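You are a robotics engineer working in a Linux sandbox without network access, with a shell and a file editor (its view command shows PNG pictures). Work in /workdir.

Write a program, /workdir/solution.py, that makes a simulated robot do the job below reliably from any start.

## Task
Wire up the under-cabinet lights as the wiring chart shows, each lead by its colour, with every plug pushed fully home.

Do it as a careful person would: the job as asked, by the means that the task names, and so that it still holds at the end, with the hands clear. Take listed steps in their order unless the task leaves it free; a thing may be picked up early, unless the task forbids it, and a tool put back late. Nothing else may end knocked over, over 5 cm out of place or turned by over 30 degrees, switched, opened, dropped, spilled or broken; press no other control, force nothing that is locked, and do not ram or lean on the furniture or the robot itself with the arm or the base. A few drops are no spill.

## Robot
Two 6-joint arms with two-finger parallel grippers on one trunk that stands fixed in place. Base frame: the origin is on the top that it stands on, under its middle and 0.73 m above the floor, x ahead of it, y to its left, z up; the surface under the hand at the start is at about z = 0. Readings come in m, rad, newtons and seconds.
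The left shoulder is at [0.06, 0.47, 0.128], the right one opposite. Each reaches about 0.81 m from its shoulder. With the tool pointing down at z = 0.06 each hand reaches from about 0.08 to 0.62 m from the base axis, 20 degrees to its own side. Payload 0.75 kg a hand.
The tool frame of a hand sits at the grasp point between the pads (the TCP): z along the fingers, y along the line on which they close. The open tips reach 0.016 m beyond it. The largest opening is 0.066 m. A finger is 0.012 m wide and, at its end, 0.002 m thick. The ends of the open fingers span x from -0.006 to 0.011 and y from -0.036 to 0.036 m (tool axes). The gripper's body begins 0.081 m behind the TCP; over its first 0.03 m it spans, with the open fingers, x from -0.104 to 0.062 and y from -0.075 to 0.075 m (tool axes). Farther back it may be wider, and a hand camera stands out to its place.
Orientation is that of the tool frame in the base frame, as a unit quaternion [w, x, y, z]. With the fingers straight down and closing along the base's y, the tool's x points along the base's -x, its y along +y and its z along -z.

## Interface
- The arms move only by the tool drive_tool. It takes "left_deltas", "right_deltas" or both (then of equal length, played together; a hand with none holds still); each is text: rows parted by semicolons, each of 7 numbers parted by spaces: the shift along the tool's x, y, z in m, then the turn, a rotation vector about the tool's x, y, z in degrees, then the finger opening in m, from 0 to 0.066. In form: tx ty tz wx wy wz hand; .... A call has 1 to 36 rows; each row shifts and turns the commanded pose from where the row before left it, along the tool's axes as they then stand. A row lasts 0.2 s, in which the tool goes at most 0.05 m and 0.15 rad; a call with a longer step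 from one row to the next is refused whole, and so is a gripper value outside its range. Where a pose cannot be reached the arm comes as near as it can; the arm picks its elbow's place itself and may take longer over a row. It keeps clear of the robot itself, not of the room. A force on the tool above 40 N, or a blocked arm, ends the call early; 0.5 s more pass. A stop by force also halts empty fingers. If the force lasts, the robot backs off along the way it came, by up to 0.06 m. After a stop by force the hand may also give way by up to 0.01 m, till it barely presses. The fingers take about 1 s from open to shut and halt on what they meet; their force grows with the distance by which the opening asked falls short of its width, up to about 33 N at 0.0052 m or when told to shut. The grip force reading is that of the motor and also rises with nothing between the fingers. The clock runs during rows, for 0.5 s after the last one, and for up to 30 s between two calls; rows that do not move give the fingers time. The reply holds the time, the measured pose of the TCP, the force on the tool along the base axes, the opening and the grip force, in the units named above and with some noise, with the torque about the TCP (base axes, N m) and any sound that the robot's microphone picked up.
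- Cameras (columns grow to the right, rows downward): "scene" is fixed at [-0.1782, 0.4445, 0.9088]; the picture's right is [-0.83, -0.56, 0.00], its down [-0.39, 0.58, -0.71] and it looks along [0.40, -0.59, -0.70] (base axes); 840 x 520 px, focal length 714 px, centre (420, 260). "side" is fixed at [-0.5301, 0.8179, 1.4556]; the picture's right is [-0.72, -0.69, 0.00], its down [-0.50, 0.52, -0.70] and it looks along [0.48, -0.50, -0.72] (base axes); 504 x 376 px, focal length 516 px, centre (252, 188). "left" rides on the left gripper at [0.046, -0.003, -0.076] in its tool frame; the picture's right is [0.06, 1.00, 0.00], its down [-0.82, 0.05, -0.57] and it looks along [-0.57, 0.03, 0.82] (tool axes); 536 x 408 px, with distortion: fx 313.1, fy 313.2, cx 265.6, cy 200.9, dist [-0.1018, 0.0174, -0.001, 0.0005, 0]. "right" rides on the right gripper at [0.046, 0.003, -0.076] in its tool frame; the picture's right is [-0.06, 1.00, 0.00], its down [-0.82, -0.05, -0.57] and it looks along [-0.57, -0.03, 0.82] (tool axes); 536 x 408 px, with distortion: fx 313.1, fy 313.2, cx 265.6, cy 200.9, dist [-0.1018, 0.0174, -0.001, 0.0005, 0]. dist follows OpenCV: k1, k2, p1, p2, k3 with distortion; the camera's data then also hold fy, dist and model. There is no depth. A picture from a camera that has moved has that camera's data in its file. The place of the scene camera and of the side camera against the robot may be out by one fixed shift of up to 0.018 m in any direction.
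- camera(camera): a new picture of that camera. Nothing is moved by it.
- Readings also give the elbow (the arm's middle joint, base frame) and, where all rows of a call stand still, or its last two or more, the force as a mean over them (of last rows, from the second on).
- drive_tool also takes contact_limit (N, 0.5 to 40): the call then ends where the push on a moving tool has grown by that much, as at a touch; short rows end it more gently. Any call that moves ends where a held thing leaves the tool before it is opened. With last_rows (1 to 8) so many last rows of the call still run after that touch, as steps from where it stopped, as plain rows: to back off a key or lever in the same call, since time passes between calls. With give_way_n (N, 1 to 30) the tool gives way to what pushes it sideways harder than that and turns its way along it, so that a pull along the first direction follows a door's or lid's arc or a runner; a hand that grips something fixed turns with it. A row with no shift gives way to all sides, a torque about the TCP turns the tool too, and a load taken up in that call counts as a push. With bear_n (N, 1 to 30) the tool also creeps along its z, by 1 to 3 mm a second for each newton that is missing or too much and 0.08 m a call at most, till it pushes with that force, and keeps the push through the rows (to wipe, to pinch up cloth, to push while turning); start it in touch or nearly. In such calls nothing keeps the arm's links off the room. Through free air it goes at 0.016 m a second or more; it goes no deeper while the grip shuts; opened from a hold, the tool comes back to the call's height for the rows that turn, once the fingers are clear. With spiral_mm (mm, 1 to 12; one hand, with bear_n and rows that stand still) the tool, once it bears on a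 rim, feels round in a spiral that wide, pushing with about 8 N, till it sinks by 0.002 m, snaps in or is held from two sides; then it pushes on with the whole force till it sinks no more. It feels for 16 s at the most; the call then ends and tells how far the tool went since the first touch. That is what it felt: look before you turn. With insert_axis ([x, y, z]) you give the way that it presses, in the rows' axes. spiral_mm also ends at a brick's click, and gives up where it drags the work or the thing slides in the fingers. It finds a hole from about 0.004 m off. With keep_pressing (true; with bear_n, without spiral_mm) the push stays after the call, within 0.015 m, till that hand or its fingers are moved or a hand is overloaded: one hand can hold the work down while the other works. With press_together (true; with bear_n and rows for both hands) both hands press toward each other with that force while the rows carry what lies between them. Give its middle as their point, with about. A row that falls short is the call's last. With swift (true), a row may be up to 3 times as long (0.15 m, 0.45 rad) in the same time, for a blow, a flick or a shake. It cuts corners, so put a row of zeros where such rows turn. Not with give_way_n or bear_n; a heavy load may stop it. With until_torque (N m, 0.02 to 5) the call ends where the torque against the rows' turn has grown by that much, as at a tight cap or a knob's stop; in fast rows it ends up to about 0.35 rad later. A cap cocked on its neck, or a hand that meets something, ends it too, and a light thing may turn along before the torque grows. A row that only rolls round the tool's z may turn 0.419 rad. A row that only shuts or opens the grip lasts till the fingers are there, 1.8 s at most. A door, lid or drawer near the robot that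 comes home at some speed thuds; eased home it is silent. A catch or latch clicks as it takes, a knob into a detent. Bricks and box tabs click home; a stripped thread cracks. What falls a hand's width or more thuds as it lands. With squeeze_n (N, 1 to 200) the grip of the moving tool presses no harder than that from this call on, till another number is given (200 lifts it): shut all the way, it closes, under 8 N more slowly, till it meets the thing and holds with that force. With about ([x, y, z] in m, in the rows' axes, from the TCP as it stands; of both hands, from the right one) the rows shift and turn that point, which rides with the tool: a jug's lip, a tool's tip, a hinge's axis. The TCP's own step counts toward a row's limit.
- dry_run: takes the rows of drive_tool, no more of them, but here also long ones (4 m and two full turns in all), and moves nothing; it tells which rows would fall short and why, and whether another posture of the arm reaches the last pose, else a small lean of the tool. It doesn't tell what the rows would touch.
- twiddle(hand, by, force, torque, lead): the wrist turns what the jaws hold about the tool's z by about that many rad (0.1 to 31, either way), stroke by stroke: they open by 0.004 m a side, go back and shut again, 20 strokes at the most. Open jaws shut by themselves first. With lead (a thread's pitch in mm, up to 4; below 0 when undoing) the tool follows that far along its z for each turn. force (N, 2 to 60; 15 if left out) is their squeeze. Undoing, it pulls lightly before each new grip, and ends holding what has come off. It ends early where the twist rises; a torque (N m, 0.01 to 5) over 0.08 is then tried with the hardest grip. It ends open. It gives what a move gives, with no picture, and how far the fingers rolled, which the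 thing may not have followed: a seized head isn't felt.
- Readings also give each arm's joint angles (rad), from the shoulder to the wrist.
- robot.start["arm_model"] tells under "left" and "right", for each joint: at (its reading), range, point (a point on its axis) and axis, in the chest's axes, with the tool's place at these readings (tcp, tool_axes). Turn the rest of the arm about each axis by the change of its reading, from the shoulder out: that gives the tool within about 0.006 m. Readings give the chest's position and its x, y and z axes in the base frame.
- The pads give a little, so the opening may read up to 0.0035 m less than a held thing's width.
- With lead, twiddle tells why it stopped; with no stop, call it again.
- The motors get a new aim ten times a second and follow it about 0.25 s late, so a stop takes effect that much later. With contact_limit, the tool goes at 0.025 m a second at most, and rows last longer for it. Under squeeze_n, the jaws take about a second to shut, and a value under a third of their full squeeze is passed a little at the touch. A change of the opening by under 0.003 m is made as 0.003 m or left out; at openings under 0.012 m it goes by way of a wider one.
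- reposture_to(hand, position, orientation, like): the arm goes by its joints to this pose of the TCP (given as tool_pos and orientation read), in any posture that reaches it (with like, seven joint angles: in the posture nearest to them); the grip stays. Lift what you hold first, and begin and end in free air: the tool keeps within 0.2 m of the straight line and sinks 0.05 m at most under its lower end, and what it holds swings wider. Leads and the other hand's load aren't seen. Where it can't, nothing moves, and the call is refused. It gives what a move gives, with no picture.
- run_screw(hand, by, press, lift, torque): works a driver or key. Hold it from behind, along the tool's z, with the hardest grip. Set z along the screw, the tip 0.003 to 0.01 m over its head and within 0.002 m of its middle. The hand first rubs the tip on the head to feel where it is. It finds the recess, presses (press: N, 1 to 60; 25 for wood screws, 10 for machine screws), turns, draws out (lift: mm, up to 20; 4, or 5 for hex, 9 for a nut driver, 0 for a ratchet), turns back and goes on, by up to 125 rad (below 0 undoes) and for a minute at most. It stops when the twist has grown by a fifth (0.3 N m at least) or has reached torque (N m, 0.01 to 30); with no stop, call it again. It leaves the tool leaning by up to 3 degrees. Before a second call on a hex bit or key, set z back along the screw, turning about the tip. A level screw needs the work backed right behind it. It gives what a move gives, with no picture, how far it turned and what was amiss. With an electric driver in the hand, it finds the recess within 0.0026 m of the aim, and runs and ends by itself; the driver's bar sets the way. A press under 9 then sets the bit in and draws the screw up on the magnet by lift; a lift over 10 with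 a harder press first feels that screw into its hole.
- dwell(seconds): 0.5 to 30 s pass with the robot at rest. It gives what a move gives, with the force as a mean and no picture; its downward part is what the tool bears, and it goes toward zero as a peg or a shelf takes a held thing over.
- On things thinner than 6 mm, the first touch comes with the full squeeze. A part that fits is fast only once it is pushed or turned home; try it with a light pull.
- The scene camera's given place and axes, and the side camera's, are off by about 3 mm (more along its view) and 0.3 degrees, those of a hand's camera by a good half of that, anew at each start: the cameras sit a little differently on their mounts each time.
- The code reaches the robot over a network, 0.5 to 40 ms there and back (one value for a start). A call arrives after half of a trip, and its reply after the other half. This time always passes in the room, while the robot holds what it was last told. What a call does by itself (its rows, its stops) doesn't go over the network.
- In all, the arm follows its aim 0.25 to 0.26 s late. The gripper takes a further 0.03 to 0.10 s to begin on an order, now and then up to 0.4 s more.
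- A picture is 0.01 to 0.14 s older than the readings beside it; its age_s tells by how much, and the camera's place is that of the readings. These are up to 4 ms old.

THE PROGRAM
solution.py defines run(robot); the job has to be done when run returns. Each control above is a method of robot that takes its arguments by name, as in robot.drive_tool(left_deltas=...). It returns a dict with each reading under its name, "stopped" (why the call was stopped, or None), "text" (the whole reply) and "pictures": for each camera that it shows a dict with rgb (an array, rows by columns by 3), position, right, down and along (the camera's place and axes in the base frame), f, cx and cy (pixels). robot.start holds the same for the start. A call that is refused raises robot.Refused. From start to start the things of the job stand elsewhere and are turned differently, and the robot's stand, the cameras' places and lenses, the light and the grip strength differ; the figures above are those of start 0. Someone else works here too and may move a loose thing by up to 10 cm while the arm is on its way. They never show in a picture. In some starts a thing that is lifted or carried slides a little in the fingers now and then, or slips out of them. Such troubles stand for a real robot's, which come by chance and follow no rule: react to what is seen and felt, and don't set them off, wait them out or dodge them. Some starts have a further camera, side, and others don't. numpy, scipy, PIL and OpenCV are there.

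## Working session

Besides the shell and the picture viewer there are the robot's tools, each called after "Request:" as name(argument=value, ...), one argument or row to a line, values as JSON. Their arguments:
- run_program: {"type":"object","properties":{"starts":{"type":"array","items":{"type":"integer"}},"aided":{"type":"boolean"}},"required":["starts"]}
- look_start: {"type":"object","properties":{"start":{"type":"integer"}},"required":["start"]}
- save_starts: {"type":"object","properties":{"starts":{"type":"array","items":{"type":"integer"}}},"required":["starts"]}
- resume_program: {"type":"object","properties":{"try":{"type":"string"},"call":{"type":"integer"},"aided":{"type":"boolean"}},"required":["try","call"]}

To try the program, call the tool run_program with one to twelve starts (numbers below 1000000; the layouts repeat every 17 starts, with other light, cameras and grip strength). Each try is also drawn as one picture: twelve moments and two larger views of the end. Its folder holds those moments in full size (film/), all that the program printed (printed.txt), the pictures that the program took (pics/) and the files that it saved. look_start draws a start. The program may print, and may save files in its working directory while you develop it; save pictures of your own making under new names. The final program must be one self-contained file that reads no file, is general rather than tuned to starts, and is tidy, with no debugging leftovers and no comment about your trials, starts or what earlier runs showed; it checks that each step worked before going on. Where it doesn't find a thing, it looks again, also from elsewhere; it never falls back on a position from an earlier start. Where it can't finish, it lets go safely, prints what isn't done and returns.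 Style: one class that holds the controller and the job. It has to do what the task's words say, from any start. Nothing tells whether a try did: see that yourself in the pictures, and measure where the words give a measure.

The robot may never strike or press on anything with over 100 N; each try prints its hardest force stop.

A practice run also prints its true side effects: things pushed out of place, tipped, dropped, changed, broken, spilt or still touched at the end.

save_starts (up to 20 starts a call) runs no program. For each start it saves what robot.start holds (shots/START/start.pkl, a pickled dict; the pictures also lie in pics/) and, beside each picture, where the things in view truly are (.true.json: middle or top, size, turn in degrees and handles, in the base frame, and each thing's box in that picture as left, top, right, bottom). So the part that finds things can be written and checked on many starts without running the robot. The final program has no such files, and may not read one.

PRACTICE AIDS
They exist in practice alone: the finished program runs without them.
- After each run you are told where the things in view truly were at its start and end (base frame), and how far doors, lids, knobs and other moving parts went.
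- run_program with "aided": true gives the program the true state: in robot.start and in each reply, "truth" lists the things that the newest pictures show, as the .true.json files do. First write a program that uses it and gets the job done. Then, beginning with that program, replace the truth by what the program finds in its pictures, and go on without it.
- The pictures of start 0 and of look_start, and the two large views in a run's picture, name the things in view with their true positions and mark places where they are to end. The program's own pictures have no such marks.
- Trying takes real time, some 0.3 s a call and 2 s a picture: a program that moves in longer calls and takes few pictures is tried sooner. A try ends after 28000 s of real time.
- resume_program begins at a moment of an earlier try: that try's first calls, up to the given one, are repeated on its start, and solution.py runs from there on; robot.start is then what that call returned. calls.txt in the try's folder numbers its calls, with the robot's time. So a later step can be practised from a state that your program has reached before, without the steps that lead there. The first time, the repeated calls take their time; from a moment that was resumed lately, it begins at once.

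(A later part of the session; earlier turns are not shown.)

```bash
cd /workdir; cat src/c_control.py
```

```text
# ---------------------------------------------------------------- the controller and the job

# An arm's calibration: the base's x, y, z and yaw in the rail's frame, the joints' fixed
# offsets, the camera's error on its mount and the joints' play, which changes as they move.
BASE, OFFSET, MOUNT, PLAY = slice(0, 4), slice(4, 10), slice(10, 16), slice(16, 22)
SPREAD = np.r_[0.02, 0.02, 0.002, np.radians([2.0, 0.7, 0.7, 0.7, 3.5, 3.5, 3.5]),
               0.002, 0.002, 0.002, np.radians([0.25] * 3), np.radians([0.3] * 6)]
# Errors in the base's place from which the first search for the rail sets out.
MISPLACED = np.pad(list(product((0, -0.025, 0.025), repeat=2)), ((0, 0), (0, len(SPREAD) - 2)))

# How far a plug may be from where it is expected: flat on the table, propped up by a cable, in the
# fingers and in its socket; and the poses from which to search for a propped or a slipped one.
LYING_SPREAD = np.r_[0.008, 0.008, 0.0012, np.radians([3.0, 3.0, 8.0])]
PROPPED_SPREAD = np.r_[0.006, 0.006, 0.012, np.radians([25.0, 20.0, 8.0])]
HELD_SPREAD = np.r_[0.003, 0.001, 0.002, np.radians([0.7, 3.0, 0.7])]
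SEATED_SPREAD = np.r_[0.004, 0.001, 0.0005, np.radians([2.0, 1.5, 3.0])]
PROPPED = [np.array([0, 0, z, roll, pitch, 0])
           for z, roll, pitch in product((0, 0.005, 0.011, 0.018, 0.026), (0, -0.5, 0.5), (0, -0.35, 0.35))]
SLIPPED = [np.array([x, 0, z, 0, pitch, 0])
           for x, z, pitch in product((0, -0.004, 0.004), (0, -0.004, 0.004), (0, -0.15, 0.15, -0.3, 0.3))]
# A carried lead has caught when the arm's soft first joint trails by so many rad, or at this force.
SNAG_LAG, SNAG_FORCE = 0.04, 28
# Where to look for loose plugs: x, y and how late to try the place.
STATIONS = ([(-0.19, y, 0.0) for y in np.linspace(-0.27, 0.33, 5)]
            + [(-0.11, y, 0.5) for y in (-0.28, -0.195, -0.045, 0.105, 0.255)]
            + [(-0.27, y, 0.8) for y in np.linspace(-0.1, 0.33, 4)] + [(-0.39, -0.01, 1.5), (-0.17, 0.41, 2.0)])
# Grasps of a plug, low or clear of a cable on the table, and grasps of a cable; each with its cost.
PLUG_GRASPS = [Record(hold=grasp(tilt, along, 0.0045 if high else 0.001), along=along, high=high,
                      cost=abs(tilt - 25) / 25 + 40 * abs(along - PLACES[0]))
               for tilt, along, high in product((25, 20, 30, 15, 35, 10, 40), PLACES, (False, True))]
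CABLE_GRASPS = [Record(hold=pose(turn("z", flip + skew)) @ grasp(tilt, 0, 0), along=0, high=False,
                       cost=abs(tilt) / 30 + abs(skew) / 40)
                for tilt, skew, flip in product((0, 15, -15, 30), (0, 25, -25), (0, 180))]
# The cost of clutter from which a plug is first lifted clear.
CROWDED = 1.6
# The long leads go in first, so that they are not dragged across the short ones once these hang from the rail.
ORDER = ["red", "yellow", "blue", "black", "white"]
MOST_STEPS, MOST_ROWS = 80, 36
# The farthest that a command may lie beyond the hand before the arm counts as blocked.
REACH_BEYOND = 0.057
# Turns about the pin, in rad, that keep a plug from jamming.
ROCKING = np.radians(1.8) * np.repeat([(0, 0, 0), (0, 0, 1), (0, 0, -1), (0, 1, 0), (0, -1, 0), (0, 0, 0)], 2, axis=0)


class Wiring:
    def __init__(self, robot):
        self.robot = robot
        self.now = robot.start
        self.arms = {name: self.make_arm(name) for name in ("right", "left")}
        self.working = self.arms["right"]
        self.filled, self.snapped, self.home = set(), set(), set()
        self.pushes = {socket: [] for socket in SOCKETS}
        self.setbacks, self.shifts = Counter(), Counter()
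        self.tugged = False
        self.loose = []
        self.failures = []
        self.widths = [0.0109]
        self.table = blank_map()

    # ------------------------------------------------------------ the arms

    def make_arm(self, name):
        start = self.robot.start
        arm = Record(name=name, opening=OPEN, sag=np.zeros(6), calibrated=False, usable=True, adrift=False, held=None,
                     chain=make_chain(start["arm_model"][name], np.array(start["chest position"])),
                     state=np.zeros(len(SPREAD)), covariance=np.diag(SPREAD ** 2))
        self.take_readings(arm)
        arm.command, arm.joints_at_look = arm.read, arm.joints
        view = make_view(start["pictures"][name])
        arm.mount = inv(arm.read) @ view.given
        arm.rest = tool_pose((0.32, np.sign(arm.chain.shoulder[1]) * 0.42, 0.3), 0, 0)
        self.measure_fingers(arm, view)
        arm.prior = arm.state, arm.covariance, arm.fingers_known
        return arm

    def take_readings(self, arm):
        w, x, y, z = self.now[arm.name + "_orientation"]
        arm.read = pose(Rotation.from_quat([x, y, z, w]).as_matrix(), self.now[arm.name + "_tool_pos"])
        arm.joints = np.array(self.now[arm.name + "_joint angles"])[JOINTS]
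        arm.force = np.array(self.now[arm.name + "_force"])
        arm.gap = self.now[arm.name + "_opening"]

    @staticmethod
    def base(state):
        return twist(np.r_[state[:3], 0, 0, state[3]])

    def tool(self, arm, state=None):
        """Where the hand truly is."""
        state = arm.state if state is None else state
        return (self.base(state) @ forward(arm.chain, arm.joints + state[OFFSET] + state[PLAY])
                @ inv(forward(arm.chain, arm.joints)) @ arm.read)

    def mount(self, arm, state=None):
        return arm.mount @ twist((arm.state if state is None else state)[MOUNT])

    def joints_for(self, arm, tool):
        """The joint readings at which the hand is truly at that pose."""
        return (backward(arm.chain, inv(self.base(arm.state)) @ tool)
                - arm.state[OFFSET] - arm.state[PLAY])

    @staticmethod
    def room(arm, joints):
        """How far the joints are from their stops, a straight elbow and a straight wrist."""
        low, high = arm.chain.range.T
        return min((joints - low).min(), (high - joints).min(), joints[2] - 0.3, joints[4] - 0.2)

    def leaned(self, arm, tool, pivot):
        """A pose, leaning about a point toward the shoulder no more than reach demands; None if that fails."""
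        axis = unit(np.cross(pivot - apply(self.base(arm.state), arm.chain.shoulder), [0, 0, 1]))
        for lean in np.radians(np.arange(0, 46, 5)):
            if self.room(arm, self.joints_for(arm, swung(tool, pivot, lean * axis))) > 0.15:
                return swung(tool, pivot, lean * axis)
        return None

    @staticmethod
    def deltas(arm, path):
        """The rows that take the arm's command along the path."""
        steps = [untwist(inv(start) @ goal) for start, goal in zip([arm.command] + path, path)]
        rows = [" ".join("%.6f" % v for v in (*step[:3], *np.degrees(step[3:]), arm.opening)) for step in steps]
        return {arm.name + "_deltas": ";".join(rows)}

    def drive(self, arm, path, opening=None):
        """Command the poses of the path, one a row; gives why it was stopped, if it was."""
        arm.opening = arm.opening if opening is None else opening
        path = [row for start, goal in zip([arm.command] + path, path) for row in self.route(arm, start, goal, 0.048)]
        for first in range(0, len(path), MOST_ROWS):
            part = path[first:first + MOST_ROWS]
            self.now = self.robot.drive_tool(**self.deltas(arm, part))
            self.take_readings(arm)
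            arm.command = part[-1]
            if "snap" in self.now["text"] and arm.held:
                self.note_snap(arm)
            if self.now["stopped"] or "out of reach" in self.now["text"]:
                arm.command, arm.adrift, self.tugged = arm.read, True, True
                return self.now["stopped"] or "the hand cannot get there"
        return None

    def restate_command(self, arm):
        """After a stop the commanded pose is only roughly known; give it anew, as a whole pose."""
        arm.adrift = False
        x, y, z, w = Rotation.from_matrix(arm.command[:3, :3]).as_quat().tolist()
        self.now = self.robot.reposture_to(hand=arm.name, position=arm.command[:3, 3].tolist(),
                                           orientation=[w, x, y, z], like=list(self.now[arm.name + "_joint angles"]))
        self.take_readings(arm)

    def within_reach(self, arm, *tools):
        """Ask the robot whether the hand can go through these poses without meeting its body."""
        path = self.path_through(arm, tools, 0.04)[1:]
        rows = self.deltas(arm, path[::-(len(path) // MOST_ROWS + 1)][::-1])
        return "fall short" not in self.robot.dry_run(**rows)["text"]

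    def route(self, arm, start, goal, step=0.04):
        """Rows from one commanded pose to another: straight if the arm allows, else by its joints."""
        limits = step, min(6 * step, 0.13)
        change = untwist(inv(start) @ goal)
        count = int((np.linalg.norm(change.reshape(2, 3), axis=1) / limits).max()) + 1
        if count == 1:
            return [goal]
        path = [start @ twist(change * k / count) for k in range(count + 1)]
        joints = np.array([backward(arm.chain, target) for target in path])
        if (np.abs(np.diff(joints, axis=0)).max() < 0.3
                and all(self.room(arm, between) > -0.08 for between in joints[1:-1])):
            return path[1:]
        while True:
            path = [start] + [forward(arm.chain, between)
                              for between in np.linspace(joints[0], joints[-1], count + 1)[1:-1]] + [goal]
            steps = np.array([untwist(inv(a) @ b) for a, b in zip(path, path[1:])])
            if (np.linalg.norm(steps.reshape(-1, 2, 3), axis=2) <= limits).all():
                return path[1:]
            count += 1

    def path_through(self, arm, tools, step):
        """The poses, as the joints will read them, from the present one through the given ones."""
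        path = [arm.read]
        for tool in tools:
            path += self.route(arm, path[-1], forward(arm.chain, self.joints_for(arm, tool)), step)
        return path

    def follow(self, arm, path, opening=None, free=True):
        """Go along a path, each joint's command leading it by what its sag and friction take."""
        path = path[1:-1] + self.route(arm, path[-2], path[-1], 0.012)
        passed = backward(arm.chain, arm.read)
        sides = np.clip((backward(arm.chain, arm.command) - passed - arm.sag) / FRICTION, -1, 1)
        commands = []
        for target in path:
            joints = backward(arm.chain, target)
            moving = np.abs(joints - passed) > 0.001
            sides, passed = np.where(moving, np.sign(joints - passed), sides), np.where(moving, joints, passed)
            commands.append(forward(arm.chain, joints + arm.sag + sides * FRICTION))
        stopped = self.drive(arm, commands + commands[-1:], opening)
        if stopped:
            raise RuntimeError(stopped)
        if free:
            short = np.clip(joints - backward(arm.chain, arm.read), -0.015, 0.015)
            arm.sag = np.clip(arm.sag + 0.6 * short, -0.035, 0.035)

    def move(self, arm, *tools, opening=None, step=0.04, free=True):
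        self.follow(arm, self.path_through(arm, tools, step), opening, free)

    def settle(self, arm, tool, tolerance):
        """Move gently to a pose, and again while the hand is off it by more than the tolerance."""
        for _ in range(3):
            self.move(arm, tool, step=0.008)
            if np.linalg.norm((self.tool(arm) - tool)[:3, 3]) < tolerance:
                break

    def haul(self, arm, *tools):
        """Move a held lead in short stretches, giving way if it catches; tells whether it got there."""
        path = self.path_through(arm, tools, 0.02 if self.filled else 0.035)
        for stretch in range(1, len(path)):
            self.follow(arm, [arm.read, path[stretch]])
            if arm.gap < CABLE_GAP:
                raise RuntimeError("the lead has slipped out of the fingers")
            lag = backward(arm.chain, arm.command) - arm.joints
            if abs(lag[0]) > SNAG_LAG or np.linalg.norm(arm.force) > SNAG_FORCE:
                arm.sag[0], self.tugged = 0, True
                self.follow(arm, [arm.read, path[max(stretch - 3, 0)]], free=False)
                return False
        return True

    def grip(self, arm, opening):
        return self.drive(arm, [arm.command] * 2, opening)

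    def travel(self, arm, goal, opening=None):
        """Take the empty hand to a pose, high enough to pass over the devices and the leads."""
        if arm.adrift and self.tool(arm)[2, 3] > 0.055:
            # A cable that has caught round a finger falls off when the hand opens at rest.
            self.grip(arm, OPEN)
        ends = [withdrawn(tool, 0.09 - tool[2, 3]) for tool in (self.tool(arm), goal) if tool[2, 3] < 0.08]
        self.move(arm, *ends, goal, opening=opening)
        if arm.adrift and goal[2, 3] > 0.1:
            self.restate_command(arm)

    def park(self, arm):
        self.travel(arm, self.base(arm.state) @ arm.rest, OPEN)

    def use(self, name):
        """Make an arm the working one, with the other out of its way."""
        arm = self.arms[name]
        if self.working is not arm:
            self.park(self.working)
            self.working = arm
            self.park(arm)
        if not arm.calibrated and not self.calibrate(arm, self.arms["right"].state[BASE]):
            arm.usable = False
            self.use("right")
            raise RuntimeError("the %s hand's camera does not see the rail" % name)
        return arm

    # ------------------------------------------------------------ looking

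    def find_rail(self):
        """Find the rail in the fixed cameras' pictures, or else from the right hand."""
        arm = self.working
        self.park(self.arms["left"])
        pictures = [picture for name, picture in self.robot.start["pictures"].items() if name not in self.arms]
        for y in (-0.2, -0.05, -0.35, None):
            found = [find_rail_on_table(make_view(picture)) for picture in pictures]
            for rail, _ in sorted(found, key=lambda result: abs(heading(result[0])) / 100 - result[1]):
                if self.calibrate(arm, np.r_[inv(rail)[:3, 3], -np.radians(heading(rail))]):
                    self.arms["left"].state[BASE] = arm.state[BASE]
                    return True
            if y is not None:
                self.move(arm, self.base(arm.state) @ tool_pose((0.28, y, 0.3), 0, 5))
                pictures = [self.robot.camera(camera=arm.name)["pictures"][arm.name]]
        raise RuntimeError("the rail with the sockets is not in view")

    def calibrate(self, arm, base):
        """Look at the rail from three places; tells whether all three pictures agree on where it is."""
        first, second, close = (-0.1, 0.14, 0.03) if arm.name == "right" else (0.33, 0.24, 0.26)
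        far = [tool_pose((-0.11, y, 0.2), 0, 20) for y in (first, second)]
        for places in (far, far[::-1]):
            state, arm.covariance, arm.fingers_known = arm.prior
            arm.state, arm.calibrated = np.r_[base, state[BASE.stop:]], False
            if all(self.sees_rail(arm, place) for place in (*places, tool_pose((-0.07, close, 0.11), 0, 35))):
                return True
        return False

    def sees_rail(self, arm, place):
        if self.room(arm, self.joints_for(arm, place)) < 0:
            return False
        self.move(arm, place, opening=OPEN)
        return self.look(arm).located

    def measure_fingers(self, arm, view):
        """Learn from the fingers' edges how the camera sits on the hand."""
        result = fit(view, lambda state: inv(self.mount(arm, state)), arm.state, arm.covariance,
                     lambda seen, reach: match_fingers(view, seen, reach, arm.gap), (24, 12, 6, 4, 3), [arm.state])
        arm.fingers_known = result.share > 0.75
        if arm.fingers_known:
            arm.state, arm.covariance = result.state, result.covariance

    def look(self, arm):
        """A picture from the hand; what it shows of the rail corrects the arm's calibration."""
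        view = make_view(self.robot.camera(camera=arm.name)["pictures"][arm.name])
        arm.read = view.given @ inv(arm.mount)
        if not arm.fingers_known:
            self.measure_fingers(arm, view)
        if arm.held:
            self.measure_held(arm, view)
        fingers = view.hidden = finger_mask(view, self.mount(arm), arm.gap, 3 if arm.fingers_known else 20)
        kept = np.ones(len(SPREAD))
        kept[PLAY] = 0.9 * np.exp(-np.abs(arm.joints - arm.joints_at_look).max() / 0.2)
        arm.joints_at_look = arm.joints
        arm.state = kept * arm.state
        arm.covariance = np.outer(kept, kept) * arm.covariance + np.diag((1 - kept ** 2) * SPREAD ** 2)

        def model(state):
            return inv(self.tool(arm, state) @ self.mount(arm, state))

        def matcher(seen, reach):
            return match_rail(view, seen, reach, [name for name in SOCKETS if name not in self.filled])

        for socket in self.filled:
            hide_plug(view, model(arm.state) @ seated(socket), 3)
        if arm.held:
            hide_plug(view, inv(self.mount(arm)) @ arm.held.pose, 2)
        starts, reaches = [arm.state], (8, 4, 2)
        if not arm.calibrated:
            starts = [state_for(model, aim_at_rail(view, model(guess)), guess, arm.covariance)
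                      for guess in arm.state + MISPLACED]
            reaches = (14, 10, 8, 6, 4, 2)
        result = fit(view, model, arm.state, arm.covariance, matcher, reaches, starts)
        view.located = result.share > (0.35 if arm.calibrated else 0.6) and result.support > 12 and result.surprise < 7
        if view.located:
            arm.state, arm.covariance, arm.calibrated = result.state, result.covariance, True
        view.pose, view.hidden = inv(model(arm.state)), fingers
        return view

    def measure_held(self, arm, view):
        """See how the plug sits in the fingers; a poor match leaves what is known as it is."""
        held = arm.held
        searches = [([untwist(inv(held.gripped) @ held.pose)], HELD_SPREAD, (8, 5, 3, 2), 22),
                    (SLIPPED, 2 * HELD_SPREAD, (8, 5, 3, 2), 38)]
        if held.colour == "black":
            # It is as dark as the fingers and the devices, so it is searched for only against the table.
            view.hidden = finger_mask(view, self.mount(arm), arm.gap, 0)
            if apply(self.tool(arm) @ held.pose, TIP)[0] > -0.04:
                searches = [(searches[0][0], HELD_SPREAD, (5, 3, 2), 22)]
        for starts, spread, reaches, least in searches:
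            result = fit_plug(view, inv(self.mount(arm)) @ held.gripped, held.colour, spread, reaches, starts)
            if result.share > 0.78 and result.support > least or result.support > 80 and starts is SLIPPED:
                held.pose = held.gripped @ twist(result.state)
                return

    def look_down(self, spot, distance):
        """Map the table round a spot from above, with whichever hand gets there."""
        for arm in (self.working, *self.arms.values()):
            if arm.usable and self.viewpoint(arm, spot, distance) is not None:
                self.use(arm.name)
                self.travel(arm, self.viewpoint(arm, spot, distance), OPEN)
                break
        view = self.look(self.working)
        for socket in self.filled:
            hide_plug(view, inv(view.pose) @ seated(socket), 2)
        table = table_map(view)
        merge(self.table, table)
        return table

    def viewpoint(self, arm, spot, distance):
        """A pose from which the hand looks down on a spot of the table, clear of the trunk and of its shoulder."""
        spot = np.r_[np.clip(spot[:2], (-0.39, -0.28), (-0.06, 0.42)), 0.0]
        for part, least in ((np.zeros(3), 0.18), (arm.chain.shoulder, 0.22)):
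            outward = (spot - apply(self.base(arm.state), part))[:2]
            spot[:2] += unit(outward) * max(least - np.linalg.norm(outward), 0)
        return self.leaned(arm, tool_pose(spot + [0, 0, distance], 0, -10), spot)
```

```bash
cd /workdir; cat maps2.py; cat pv.py; cat rg.sh; grep -E "CHOOSE|PLAN|DRAW|TROUBLE|SNAG|DEPTH|PRESS|END" runs/029_start402/log.txt | cut -c1-200 | sed -n 28,60p; python3 maps2.py 0.5 3 029_start396:610:800
```

```text
# maps2.py scale cols RUN:a:b ... : sheet of the survey maps
import glob,cv2,numpy as np,sys
sc=float(sys.argv[1]); c=int(sys.argv[2]); ims=[]
for spec in sys.argv[3:]:
    r,a,b=spec.split(':')
    for f in sorted(glob.glob(f'runs/{r}/map_*_s.png')):
        if int(a)<=int(f.split('_')[-2])<=int(b):
            im=cv2.resize(cv2.imread(f)[:440,110:830],None,fx=sc,fy=sc,interpolation=cv2.INTER_AREA); cv2.putText(im,r[-3:]+' '+f[-10:-6],(5,im.shape[0]-5),0,.5,(0,255,255),1); im[-1]=im[:,-1:][0]=0; ims.append(im)
while len(ims)%c: ims.append(0*ims[0])
cv2.imwrite('v/s.png',np.vstack([np.hstack(ims[i:i+c]) for i in range(0,len(ims),c)]))
# python3 pv.py RUN "range(a,b)" scale cols [crop]
from lib import *
L=calls(sys.argv[1]); sel=eval(sys.argv[2]); sc=float(sys.argv[3]); cols=int(sys.argv[4]); crop=eval(sys.argv[5]) if len(sys.argv)>5 else None
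I=[i for i in sel if 0<i<len(L) and L[i][0]=='camera']; print(I)
sheet([pic(L,i,sc,crop) for i in I],cols=cols)
#!/bin/bash
# rg.sh RUN a b : log lines in a call range
awk -v a=$2 -v b=$3 '$1>=a && $1<=b' runs/$1/log.txt | sed -e 's/stopped in row.*measured one/STOP/' -e 's/ gap 0.010.//' -e 's/ sur [0-9.]*//' | tr -s ' ' | cut -c1-${4:-170}
396 DEPTH splitter B 10.2 sh 1.00 sup 146 home
398 CHOOSE black (-66,193,30) supply out
400 PLAN black (-67,193,33) right tilt 30 [-5.3 0.0 13.1] cost 2.3 crowd 0.0 0/0 0/0 0/0 0/0 0/0
402 PLAN black (-66,193,32) right tilt 30 [-5.3 0.0 13.1] cost 2.3 crowd 0.0 0/0 0/0 0/0 0/0 0/0
438 DEPTH supply out 10.0 sh 0.72 sup 82 home
440 CHOOSE black (-53,178,-33) dimmer in
442 PLAN black (-52,178,-33) right tilt 25 [-4.0 0.0 13.1] cost 0.9 crowd 0.0 0/0 0/0 0/0 0/0 0/0
444 PLAN black (-51,178,-33) right tilt 25 [-4.0 0.0 13.1] cost 0.9 crowd 0.0 0/0 0/0 0/0 0/0 0/0
479 DEPTH dimmer in 10.6 sh 0.81 sup 78 home
481 CHOOSE white (-205,231,-24) splitter in
486 DRAW white (-183,278,-24) cable 179 ideal 129 [-299.9 312.9 16.0] -> [-223.0 143.7 16.0] right tilt 0 [3.7 0.0 10.0] cost 0.0 crowd 0.0
535 CHOOSE white (-96,117,3) splitter in
538 DRAW white (-112,187,9) cable 179 ideal 129 [-224.4 142.7 16.0] -> [-223.0 143.7 16.0] right tilt 0 [3.7 0.0 10.0] cost 0.0 crowd 0.0
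579 CHOOSE white (-96,119,3) splitter in
581 PLAN white (-96,120,6) right tilt 25 [-4.0 0.0 13.1] cost 0.0 crowd 0.0 0/0 0/0 0/0 0/0 0/0
583 PLAN white (-97,120,5) right tilt 25 [-4.0 0.0 13.1] cost 0.0 crowd 0.0 0/0 0/0 0/0 0/0 0/0
612 DEPTH splitter in 10.3 sh 1.00 sup 146 home
614 CHOOSE white (-102,198,36) dimmer out
616 PLAN white (-104,197,36) right tilt 25 [-7.0 0.0 13.1] cost 0.8 crowd 0.1 9/0 1/0 17/0 0/0 19/2
618 PLAN white (-102,198,33) right tilt 25 [-7.0 0.0 13.1] cost 0.8 crowd 0.1 9/0 1/0 17/0 0/0 19/2
666 DEPTH dimmer out 6.7 sh 1.00 sup 150 SHORT
666 PRESS dimmer out
666 PLAN white (-17,162,0) right tilt 25 [-4.0 0.0 13.1] cost 1.5 crowd 0.0 0/0 0/0 0/0 0/0 0/0
668 DEPTH dimmer out 6.8 sh 1.00 sup 145 SHORT
670 DEPTH dimmer out 6.5 sh 0.99 sup 140 SHORT
672 DEPTH dimmer out 6.7 sh 1.00 sup 142 SHORT
699 DEPTH dimmer out 7.8 sh 1.00 sup 146 SHORT
699 PRESS dimmer out
699 PLAN white (-17,162,0) right tilt 25 [-4.0 0.0 13.1] cost 2.5 crowd 0.0 0/0 0/0 0/0 0/0 0/0
701 DEPTH dimmer out 7.7 sh 1.00 sup 145 SHORT
703 DEPTH dimmer out 7.4 sh 1.00 sup 141 SHORT
705 DEPTH dimmer out 7.5 sh 1.00 sup 142 SHORT
732 DEPTH dimmer out 7.7 sh 1.00 sup 150 SHORT
```

View /workdir/v/s.png

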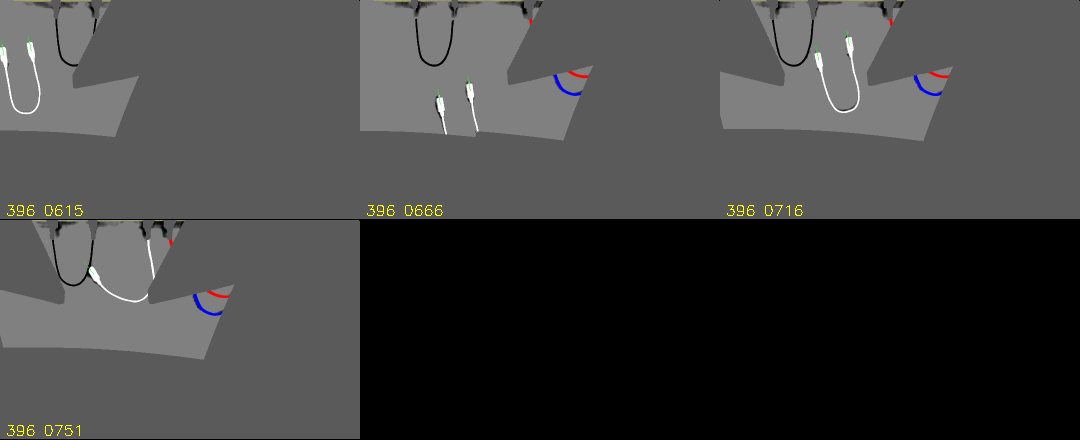

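```bash
cd /workdir; python3 pv.py 029_start396 "range(750,803)" 0.5 4; ./rg.sh 029_start396 750 802 150
```

```text
[751, 753, 755, 757, 762, 774, 776, 778, 780, 782, 784, 786, 788, 790, 792, 794, 796, 800, 802]
750 move r to [-190.0 180.0 180.0] err [-0.6 -0.3 -0.7] F [ -4.8 -10.1 -3.5] gap 0.0660 sag [-0.4 -17.5 -1.8 11.4 1.7 0.9]
751 look r 1 sh 0.89 sup 137
751 SURVEY whi(-109,202,36)0.77
751 CHOOSE white (-109,202,36) dimmer out
752 move r to [-109.0 202.0 110.0] err [2.9 -0.1 0.1] F [ -8.9 -11.7 -3.2] gap 0.0660 sag [1.5 -20.7 4.6 13.7 0.3 -0.3]
753 look r 1 sh 0.90 sup 107
753 PLAN white (-110,201,36) right tilt 25 [-7.0 0.0 13.1] cost 0.6 crowd 0.0 6/0 0/0 16/0 0/0 18/2
754 move r to [-131.1 185.7 59.9] err [1.8 -1.4 -0.6] F [-2.7 -5.8 2.3] gap 0.0400 sag [3.6 -20.2 1.8 17.6 3.9 -5.2]
755 look r 1 sh 0.67 sup 46
755 lying (-110,201,32) z 8.2 [0.1 -0.0 2.5] [-13.6 1.7 -4.3] sh 0.97 sup 143 | [0.2 -0.0 2.4] [-13.8 1.7 -4.3] sh 0.99 sup 145 | [0.4 -0.0 2.2] [-15.
755 PLAN white (-110,201,32) right tilt 25 [-7.0 0.0 13.1] cost 0.6 crowd 0.0 6/0 0/0 16/0 0/0 18/2
756 move r to [-123.4 195.2 39.6] err [-1.6 -1.6 -1.7] F [-4. -8.1 -0.4] gap 0.0240 sag [2.8 -19.3 -3.1 18.0 4.9 -8.2]
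757 look r 1 sh 0.58 sup 24
757 lying (-106,200,31) z 10.1 [2.2 -3.3 1.1] [-2.1 -0.4 -1.0] sh 0.97 sup 141
758 move r to [-112.9 197.6 23.1] err [0.4 2.2 0.6] F [-3.1 -7.9 1.4] gap 0.0240 sag [2.6 -22.8 5.3 13.0 -0.6 -4.8]
759 move r to [-112.9 197.6 23.1] err [0.1 1.4 -0.1] F [ 4.7 10. -3. ] gap 0.0240 sag [1.4 -24.8 8.1 14.8 -1.1 -7.2]
761 move r to [-126.7 193.5 55.0] err [-1.3 -2.4 -1.2] F [ 5.1 9.3 -4. ] sag [2.1 -23.1 3.9 11.0 -2.4 -4.6]
762 look r 1 sh 0.45 sup 14 held [-0.3 -0.4 -2.5] [0.0 -0.0 1.3] sh 0.40 sup 53 | [15.5 0.4 -2.3] [0.8 -2.7 3.6] sh 0.89 sup 128
763 haul [-130.2 191.8 69.3] lag [5.3 -35.8 -9.4 11.6 5.0 -7.8] F [ 0.2 2.9 -5.8]
764 haul [-118.7 192.6 71.6] lag [-0.5 -4.1 -14.9 15.9 6.6 -5.3] F [-4. -8.7 -0.2]
765 haul [-111.2 196.4 71.8] lag [0.7 -3.8 -15.2 15.3 7.1 -0.4] F [-3.4 -8. 0.7]
766 haul [-102.6 199.2 71.3] lag [-0.1 -8.5 -4.0 10.7 0.9 -1.4] F [-3.8 -8.6 0.1]
767 haul [-93.6 201.0 71.1] lag [-1.5 -9.5 -5.7 15.8 2.2 -4.6] F [-5. -9.2 0.1]
768 haul [-85.8 203.0 70.8] lag [-3.0 -7.8 -8.8 12.6 6.1 -3.6] F [-4.9 -9.6 -0.5]
769 haul [-76.6 204.1 72.4] lag [-2.5 -6.8 -7.7 8.8 4.6 -1.7] F [-4.3 -5.8 1.2]
770 haul [-75.2 191.0 70.6] lag [-3.2 -39.6 10.9 8.8 -5.0 -2.1] F [ 5.7 12.5 -1.9]
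771 haul [-75.5 177.4 71.1] lag [-5.2 -43.5 15.4 13.1 -7.7 -1.1] F [ 6. 11.9 -1.8]
772 haul [-75.9 163.7 72.0] lag [-4.2 -41.1 13.1 10.6 -5.5 -4.1] F [ 6.5 11.7 -1.7]
773 move r to [-63.9 163.2 42.7] err [-0.3 -2.2 1.0] F [-1.6 -2.9 2.2] sag [0.5 -21.7 -0.9 11.0 0.5 -7.8]
774 look r 0 sh 0.75 sup 2 held [11.4 0.5 0.1] [-0.3 -0.6 2.8] sh 0.75 sup 103 | [13.5 0.5 -0.5] [-1.1 2.3 3.4] sh 0.91 sup 127 tip [-23.5 -2.2 -2.9] 
775 move r to [-52.2 162.4 39.1] err [0.2 1.5 0.2] F [ 5.5 10.4 -2.1] sag [0.4 -23.1 2.4 8.5 0.5 -1.3]
776 look r 0 sh 0.54 sup 2 held [9.4 0.8 1.8] [-0.6 3.1 1.9] sh 0.77 sup 107 | [12.9 0.6 -0.3] [-0.6 1.6 3.1] sh 0.96 sup 131 tip [-9.6 1.8 0.2] ang [
777 move r to [-45.5 162.4 39.2] err [-1.0 1.2 1.6] F [-6.1 -7.4 0.7] sag [-1.0 -20.4 0.7 8.6 2.8 -1.4]
778 look r 0 sh 0.38 sup 3 held [10.6 0.7 1.1] [-0.2 2.6 2.5] sh 0.83 sup 115 tip [-6.1 1.4 2.3] ang [0.8 0.9 -0.4]
779 move r to [-43.4 162.0 37.6] err [0.2 0.1 0.1] F [-0.2 2.4 3.4] sag [-1.4 -20.6 1.0 10.4 2.7 -6.2]
780 look r 0 sh 0.69 sup 3 held [10.7 0.7 1.1] [0.0 2.5 2.4] sh 0.86 sup 118 tip [-2.4 -0.2 0.1] ang [0.5 -0.3 -0.4]
781 move r to [-36.4 162.0 37.6] err [-2.9 1.6 -0.3] F [-6.3 -9.2 0.7] sag [-1.4 -20.6 1.0 10.4 2.7 -6.2]
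782 look r 0 sh 0.65 sup 3 held [10.9 0.7 0.9] [0.0 2.4 2.4] sh 0.87 sup 122 tip [1.4 1.7 -0.7] ang [-0.0 -0.2 0.2]
783 push tip [4.0 0.7 -4.1] ang [-0.5 0.1 0.5] cmd [11.2 -9.4 10.7] F [-2.7 -1. -1.8]
784 look r 0 sh 0.62 sup 2 held [10.3 0.1 2.6] [-0.1 -3.2 0.5] sh 0.86 sup 121 tip [3.2 -0.4 -0.5] ang [-0.7 -5.5 -1.4]
785 push tip [4.5 0.2 -2.5] ang [-0.0 3.6 1.2] cmd [21.1 -15.7 10.5] F [-10.3 -5.8 -3. ]
786 look r 0 sh 0.40 sup 2 held [9.9 -0.0 2.9] [0.1 -10.5 0.2] sh 0.85 sup 121 tip [4.3 -0.2 0.7] ang [0.3 -3.8 0.9]
787 push tip [5.9 0.2 -2.7] ang [-0.1 3.4 0.5] cmd [29.9 -23.5 12.3] F [-16.5 -7.1 -3.6]
788 look r 0 sh 0.14 sup 1 held [9.6 -0.2 3.9] [0.0 -16.5 -0.3] sh 0.89 sup 129 tip [5.9 -0.1 0.5] ang [-0.1 -2.5 0.1]
789 push tip [7.6 -0.2 -1.9] ang [0.1 3.2 0.8] cmd [38.7 -31.2 12.7] F [-18.1 -4.8 -3.5]
790 look r 0 sh 0.00 sup 0 held [8.5 0.0 4.7] [-0.2 -19.8 0.4] sh 0.80 sup 120 tip [7.2 0.0 0.3] ang [0.0 -0.1 1.4]
791 push tip [8.7 0.2 -0.0] ang [-0.3 3.0 0.1] cmd [41.3 -33.4 11.8] F [-23.6 -10.6 -3.5]
792 look r 0 sh 0.11 sup 0 held [7.7 -0.1 6.0] [0.2 -8.6 -0.1] sh 0.68 sup 104 | [9.4 -0.1 3.5] [-0.2 -24.3 0.0] sh 0.96 sup 146 tip [9.2 0.2 -0.2] an
793 push tip [10.1 0.3 -1.1] ang [-0.5 2.8 0.7] cmd [41.2 -32.3 13.5] F [-24.6 -10.5 -6. ]
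794 look r 0 sh 0.00 sup 0 held [6.7 -0.1 5.7] [0.2 -9.4 -0.5] sh 0.69 sup 106 | [8.5 -0.2 3.3] [0.1 -26.7 -0.2] sh 0.96 sup 147 tip [9.2 0.2 -0.2] an
795 push tip [9.8 0.5 -1.6] ang [-0.6 1.9 0.3] cmd [43.0 -33.5 15.0] F [-24.5 -10.7 -3.6]
796 look r 0 sh 0.00 sup 0 held [6.3 -0.2 4.4] [0.4 -24.2 -0.9] sh 0.66 sup 102 | [7.9 -0.3 3.9] [0.4 -22.0 -0.7] sh 0.93 sup 132 tip [9.4 0.1 -3.3] a
797 push tip [9.5 -0.2 -2.5] ang [-0.9 6.8 -0.2] cmd [-4.9 4.8 4.2] F [-5.8 -7.2 0.5]
797 PUSHED dimmer out False
799 move r to [-20.1 165.0 86.3] err [1.0 -0.2 -3.1] F [-9.4 -9.1 -2.4] gap 0.0238 sag [-0.3 -22.6 -1.5 10.2 7.2 -5.7]
800 look r 1 sh 0.48 sup 16
800 DEPTH dimmer out 7.5 sh 1.00 sup 142 SHORT
800 PRESS dimmer out
800 PLAN white (-17,162,0) right tilt 25 [-4.0 0.0 13.1] cost 1.5 crowd 0.0 0/0 0/0 0/0 0/0 0/0
801 move r to [-40.0 162.0 79.9] err [1.2 -2.0 -1.2] F [2.1 2.4 2. ] gap 0.0238 sag [1.4 -23.3 -3.0 12.3 6.8 -6.4]
802 look r 1 sh 0.63 sup 27
802 DEPTH dimmer out 7.6 sh 1.00 sup 144 SHORT
```

View /workdir/v/s.png

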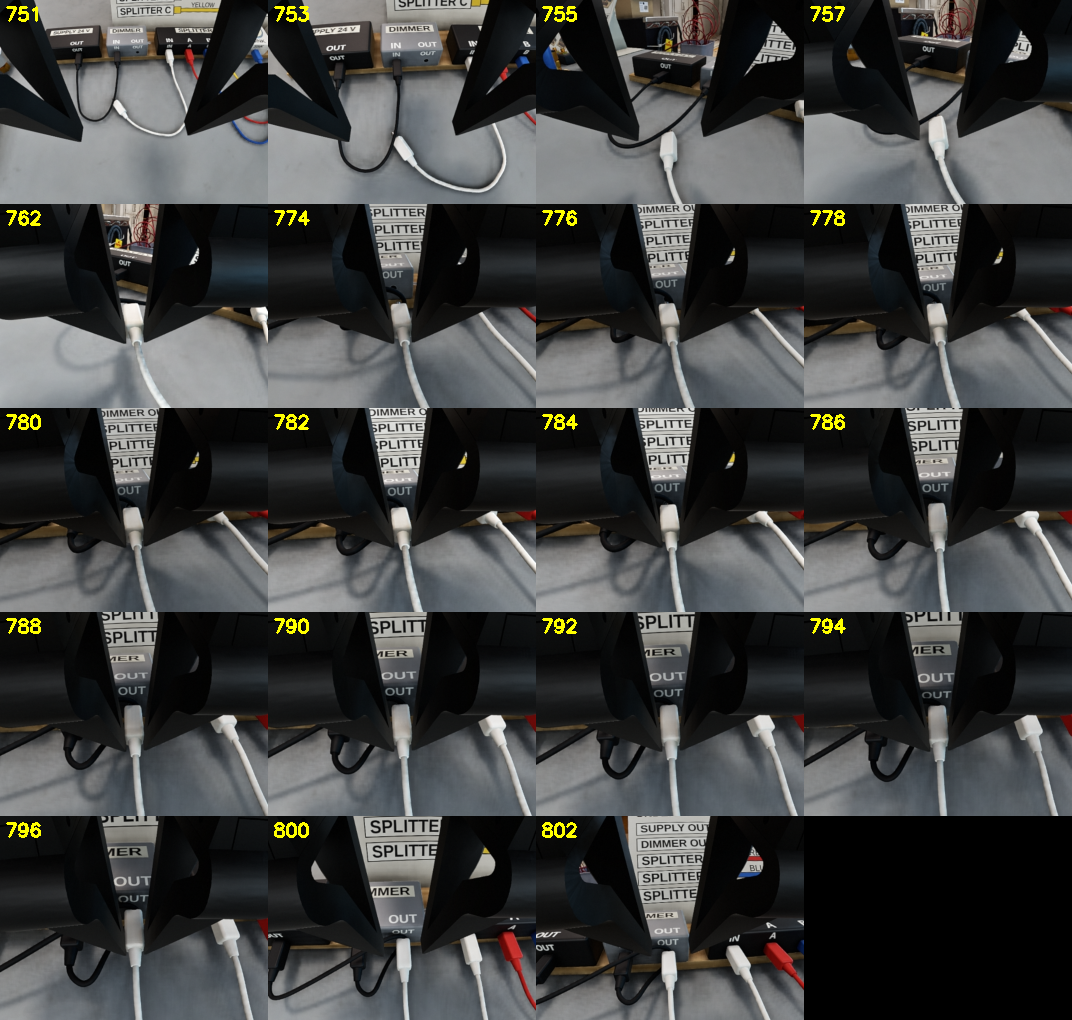

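```bash
cd /workdir; grep -n "^ORDER" src_v*/*.py; cat src/b_wtable.py
```

```text
src_v10/c_control.py:39:ORDER = ["red", "yellow", "blue", "black", "white"]
src_v3/c_control.py:35:ORDER = ["red", "yellow", "blue", "black", "white"]
src_v4/c_control.py:35:ORDER = ["red", "yellow", "blue", "black", "white"]
src_v5/c_control.py:37:ORDER = ["red", "yellow", "blue", "black", "white"]
src_v6/c_control.py:37:ORDER = ["red", "yellow", "blue", "black", "white"]
src_v7/c_control.py:37:ORDER = ["red", "yellow", "blue", "black", "white"]
src_v8/c_control.py:37:ORDER = ["red", "yellow", "blue", "black", "white"]
src_v9/c_control.py:39:ORDER = ["red", "yellow", "blue", "black", "white"]


# ---------------------------------------------------------------- the table seen from above

CELL = 0.001
CORNER = np.array([-0.5, -0.42])
GRID = np.stack(np.meshgrid(CORNER[0] + CELL * np.arange(500), CORNER[1] + CELL * np.arange(920),
                            [HALF_WIDTH], indexing="ij"), -1)[:, :, 0]
# Places along a plug's body for the fingers, the best first.
PLACES = (-0.002, -0.005, 0.001, -0.008, 0.004)
NO_CLUTTER = dict.fromkeys(PLACES, (0, 0))
STRIDE = 0.004
RAIL_SHADOW = np.interp(GRID[..., 0], (-0.016, -0.004), (0, 1))


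def cells(points):
    """Table points as (column, row) of the map."""
    return ((np.asarray(points)[..., :2] - CORNER) / CELL)[..., ::-1]


def table_map(view):
    """For each cell of the table: is it in view, which lead lies there, is it bare."""
    local = apply(inv(view.pose), GRID)
    pixels = project(view, local)
    eye = view.pose[:3, 3]
    distance = np.linalg.norm(GRID - eye, axis=-1)
    shown = visible(view, pixels) & (np.abs(local[..., :2]).max(-1) < 1.1 * local[..., 2]) & (distance < 2.2 * eye[2])
    rgb = sample(view.rgb, pixels)
    usual = np.median(rgb[shown], axis=0) if shown.any() else np.array(TABLE, np.float32)
    ratio = rgb / usual
    plain = (shown & (np.ptp(ratio, axis=-1) < 0.12) & (np.abs(np.log(ratio.mean(-1) + 0.01)) < 0.3))[..., None]
    weighted = cv2.blur(np.dstack([ratio * plain, plain]).astype(np.float32), (51, 51))
    ratio /= (weighted[..., :3] + 0.02) / (weighted[..., 3:] + 0.02)
    red, green, blue = np.moveaxis(ratio, -1, 0)
    most, least = ratio.max(-1), ratio.min(-1)
    leads = {"red": ((red - np.maximum(green, blue)) / (most + 0.3) - 0.12) / 0.2,
             "blue": ((blue - np.maximum(red, green - 0.1)) / (most + 0.3) - 0.1) / 0.16,
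             "yellow": ((np.minimum(red, green) - blue) / (most + 0.3) - 0.12) / 0.2,
             "white": (least - 1.1) / 0.2,
             "black": np.minimum((0.65 - 0.25 * RAIL_SHADOW - most) / 0.22, (0.22 - most + least) / 0.1)}
    leads = {colour: (np.clip(share, 0, 1) * shown).astype(np.float32) for colour, share in leads.items()}
    bare = shown & (sum(leads.values()) < 0.4) & (most - least < 0.2)
    taken = np.minimum(sum(leads.values()) - leads["black"] * np.clip((most - 0.3) / 0.12, 0, 1), 1)
    return Record(shown=shown, leads=leads, bare=bare, taken=taken.astype(np.float32), eye=eye,
                  distance=np.where(shown, distance, np.inf))


def blank_map():
    blank = np.zeros(GRID.shape[:2], np.float32)
    return Record(leads={colour: blank.copy() for colour in CHART}, taken=blank + 0.03, distance=blank + np.inf)


def merge(known, table):
    """Enter into the known map what a new one shows from nearer."""
    nearer = table.distance < known.distance
    for old, new in [(known.taken, table.taken), (known.distance, table.distance),
                     *((known.leads[colour], table.leads[colour]) for colour in CHART)]:
        old[nearer] = new[nearer]


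def cover(layer, frame, xs, ys):
    """The mean of a layer of the map over a rectangle in a frame."""
    points = np.stack(np.meshgrid(np.linspace(*xs, 18), np.linspace(*ys, 12), [0.0]), -1).reshape(-1, 3)
    return sample(layer, cells(apply(frame, points))).mean()


def plug_shadow(plug, eye, origin, size, parts=3):
    """A plug's shape on the map, in a square of cells, as seen from the eye."""
    shape = np.zeros((size, size), np.uint8)
    for part in PLUG_PARTS[:parts]:
        points = apply(plug, part)
        flat = eye + (points - eye) * (eye[2] - HALF_WIDTH) / (eye[2] - points[:, 2:])
        outline = cv2.convexHull((cells(flat) - origin).astype(np.float32))
        cv2.fillConvexPoly(shape, (8 * outline).round().astype(np.int32), 1, shift=3)
    return shape


def axis_line(plug, first, last, origin, size):
    """A stretch of a plug's axis on the map, as weights that add up to one."""
    line = np.zeros((size, size), np.float32)
    ends = (cells(apply(plug, [(first, 0, 0), (last, 0, 0)])) - origin).round().astype(int)
    cv2.line(line, *map(tuple, ends.tolist()), 1.0)
    return line / line.sum()


def find_plugs(table, colour):
    """Loose plugs of a colour on the map, as records of pose and score."""
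    half, slack, found = 48, 7, []
    others = sum(layer for name, layer in table.leads.items() if name != colour)
    known = table.shown * (1 - 0.7 * np.minimum(others, 1))
    cable = np.maximum(cv2.dilate(table.leads[colour], disc(2)), 0.4 * (1 - known))
    if colour == "black":
        cable = cable * (1 - RAIL_SHADOW)
    share, known, cable, shown, bare = (np.pad(layer, half + slack).astype(np.float32)
                                        for layer in (table.leads[colour], known, cable, table.shown, table.bare))
    blobs = cv2.GaussianBlur(table.leads[colour], (0, 0), 4) - 0.7 * cv2.GaussianBlur(table.leads[colour], (0, 0), 14)
    for _ in range(8):
        row, column = np.unravel_index(blobs.argmax(), blobs.shape)
        if blobs[row, column] < 0.3:
            break
        window = np.s_[row:row + 2 * (half + slack) + 1, column:column + 2 * (half + slack) + 1]
        frame = (column - half, row - half), 2 * half + 1

        def attempt(yaw):
            plug = lying(*GRID[row, column, :2], yaw)
            shape = plug_shadow(plug, table.eye, *frame)
            around = cv2.dilate(shape, disc(6))
            way = axis_line(plug, -0.034, -0.021, *frame) - axis_line(plug, 0.023, 0.036, *frame)
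            inside, near, area, direction = (
                cv2.matchTemplate(layer[window], np.float32(part), cv2.TM_CCORR)
                for layer, part in ((share, shape), (share, around), (known, shape), (cable, way)))
            overlap = inside / (0.7 * area + 0.3 * shape.sum() + near - inside)
            _, score, _, at = cv2.minMaxLoc(overlap + 0.2 * (direction - 1))
            return score, yaw, at, shape, around

        best = max(map(attempt, range(-180, 180, 15)), key=lambda entry: entry[0])
        score, yaw, (right, down), shape, around = max(map(attempt, best[1] + np.arange(-9, 10, 3)),
                                                       key=lambda entry: entry[0])
        square = np.s_[row + down:row + down + len(shape), column + right:column + right + len(shape)]
        plug = lying(*(GRID[row, column, :2] + CELL * np.array([down - slack, right - slack])), yaw)
        cv2.circle(blobs, (int(column), int(row)), 9, 0, -1)
        in_view = shown[square][around > shape].mean()
        if score > 0.4 and in_view > 0.6 and bare[square][around > shape].mean() > 0.3 * in_view:
            found.append(Record(colour=colour, pose=plug, score=score * min(in_view + 0.1, 1),
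                                clutter=clutter(table, plug, colour)))
        if score > 0.4:
            share[square] *= 1 - shape
            for along in (-0.012, 0.012):
                cv2.circle(blobs, cells(apply(plug, [along, 0, 0])).round().astype(int), 9, 0, -1)
    return found


def clutter(table, plug, colour):
    """For each place along a plug, how much cable lies beside it, and what else is in the fingers' way."""
    own = plug_shadow(plug, table.eye, (0, 0), GRID.shape[1], parts=2)[:len(GRID)]
    others = table.taken * (1 - cv2.dilate(own, disc(2)))
    plugs = cv2.morphologyEx(others, cv2.MORPH_OPEN, disc(3))
    foreign = np.maximum(table.taken - table.leads[colour], 0)

    def beside(layer, along):
        return max(cover(layer, plug, (along - 0.009, along + 0.008), (side * 0.007, side * 0.016)) for side in (1, -1))

    return {along: (beside(others, along),
                    beside(plugs, along) + cover(foreign, plug, (along - 0.014, along + 0.008), (-0.006, 0.006)))
            for along in PLACES}


def trace_cable(layer, plug, length):
    """Frames along a plug's cable, a stride apart and facing the plug, as far as the map shows it."""
    layer = cv2.GaussianBlur(layer, (0, 0), 1)
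    bends = np.radians(np.arange(-40, 41, 5))
    point, angle = apply(plug, [-TIP[0], 0, 0])[:2], np.radians(heading(plug)) + np.pi
    frames, unseen = [], 0
    while TIP[0] + STRIDE * len(frames) < length and unseen < 6:
        rays = np.column_stack([np.cos(angle + bends), np.sin(angle + bends)])
        scores = sample(layer, cells(point + STRIDE * np.arange(1, 4)[:, None, None] * rays)).mean(0) - 0.2 * bends ** 2
        best = scores.argmax() if scores.max() > 0.2 else len(bends) // 2
        unseen = 0 if scores.max() > 0.2 else unseen + 1
        point, angle = point + STRIDE * rays[best], angle + bends[best]
        frames.append(lying(*point, np.degrees(angle) - 180))
    return frames[:len(frames) - unseen]


def cable_end(layer, twin, length):
    """Where a hidden plug must lie: just beyond the point of its cable that is farthest from its twin."""
    distance = np.linalg.norm(GRID[..., :2] - twin[:2, 3], axis=-1)
    thin = cv2.morphologyEx(layer, cv2.MORPH_TOPHAT, disc(5))
    cable = (cv2.blur(thin, (3, 3)) > 0.5) & (distance < length) & (GRID[..., 0] < -0.035)
    pieces, _ = ndimage.label(cv2.dilate(cable.astype(np.uint8), disc(6)))
    cable &= np.bincount(pieces[cable], minlength=pieces.max() + 1)[pieces] > 70
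    if not cable.any():
        return None
    points = GRID[cable, :2]
    end = points[distance[cable].argmax()]
    outward = unit(end - points[np.linalg.norm(points - end, axis=1) < 0.02].mean(0))
    return lying(*(end + TIP[0] * outward), np.degrees(np.arctan2(outward[1], outward[0])))


def best_plugs(plugs, wanted):
    """The likeliest sightings, one for each place and no more of a colour than are wanted."""
    kept = []
    for plug in sorted(plugs, key=lambda plug: -plug.score):
        same = [other for other in kept if other.colour == plug.colour]
        if (plug.score > 0.45 and len(same) < wanted[plug.colour]
                and all(apart(other.pose, plug.pose) > 0.018 for other in same)):
            kept.append(plug)
    return kept
```

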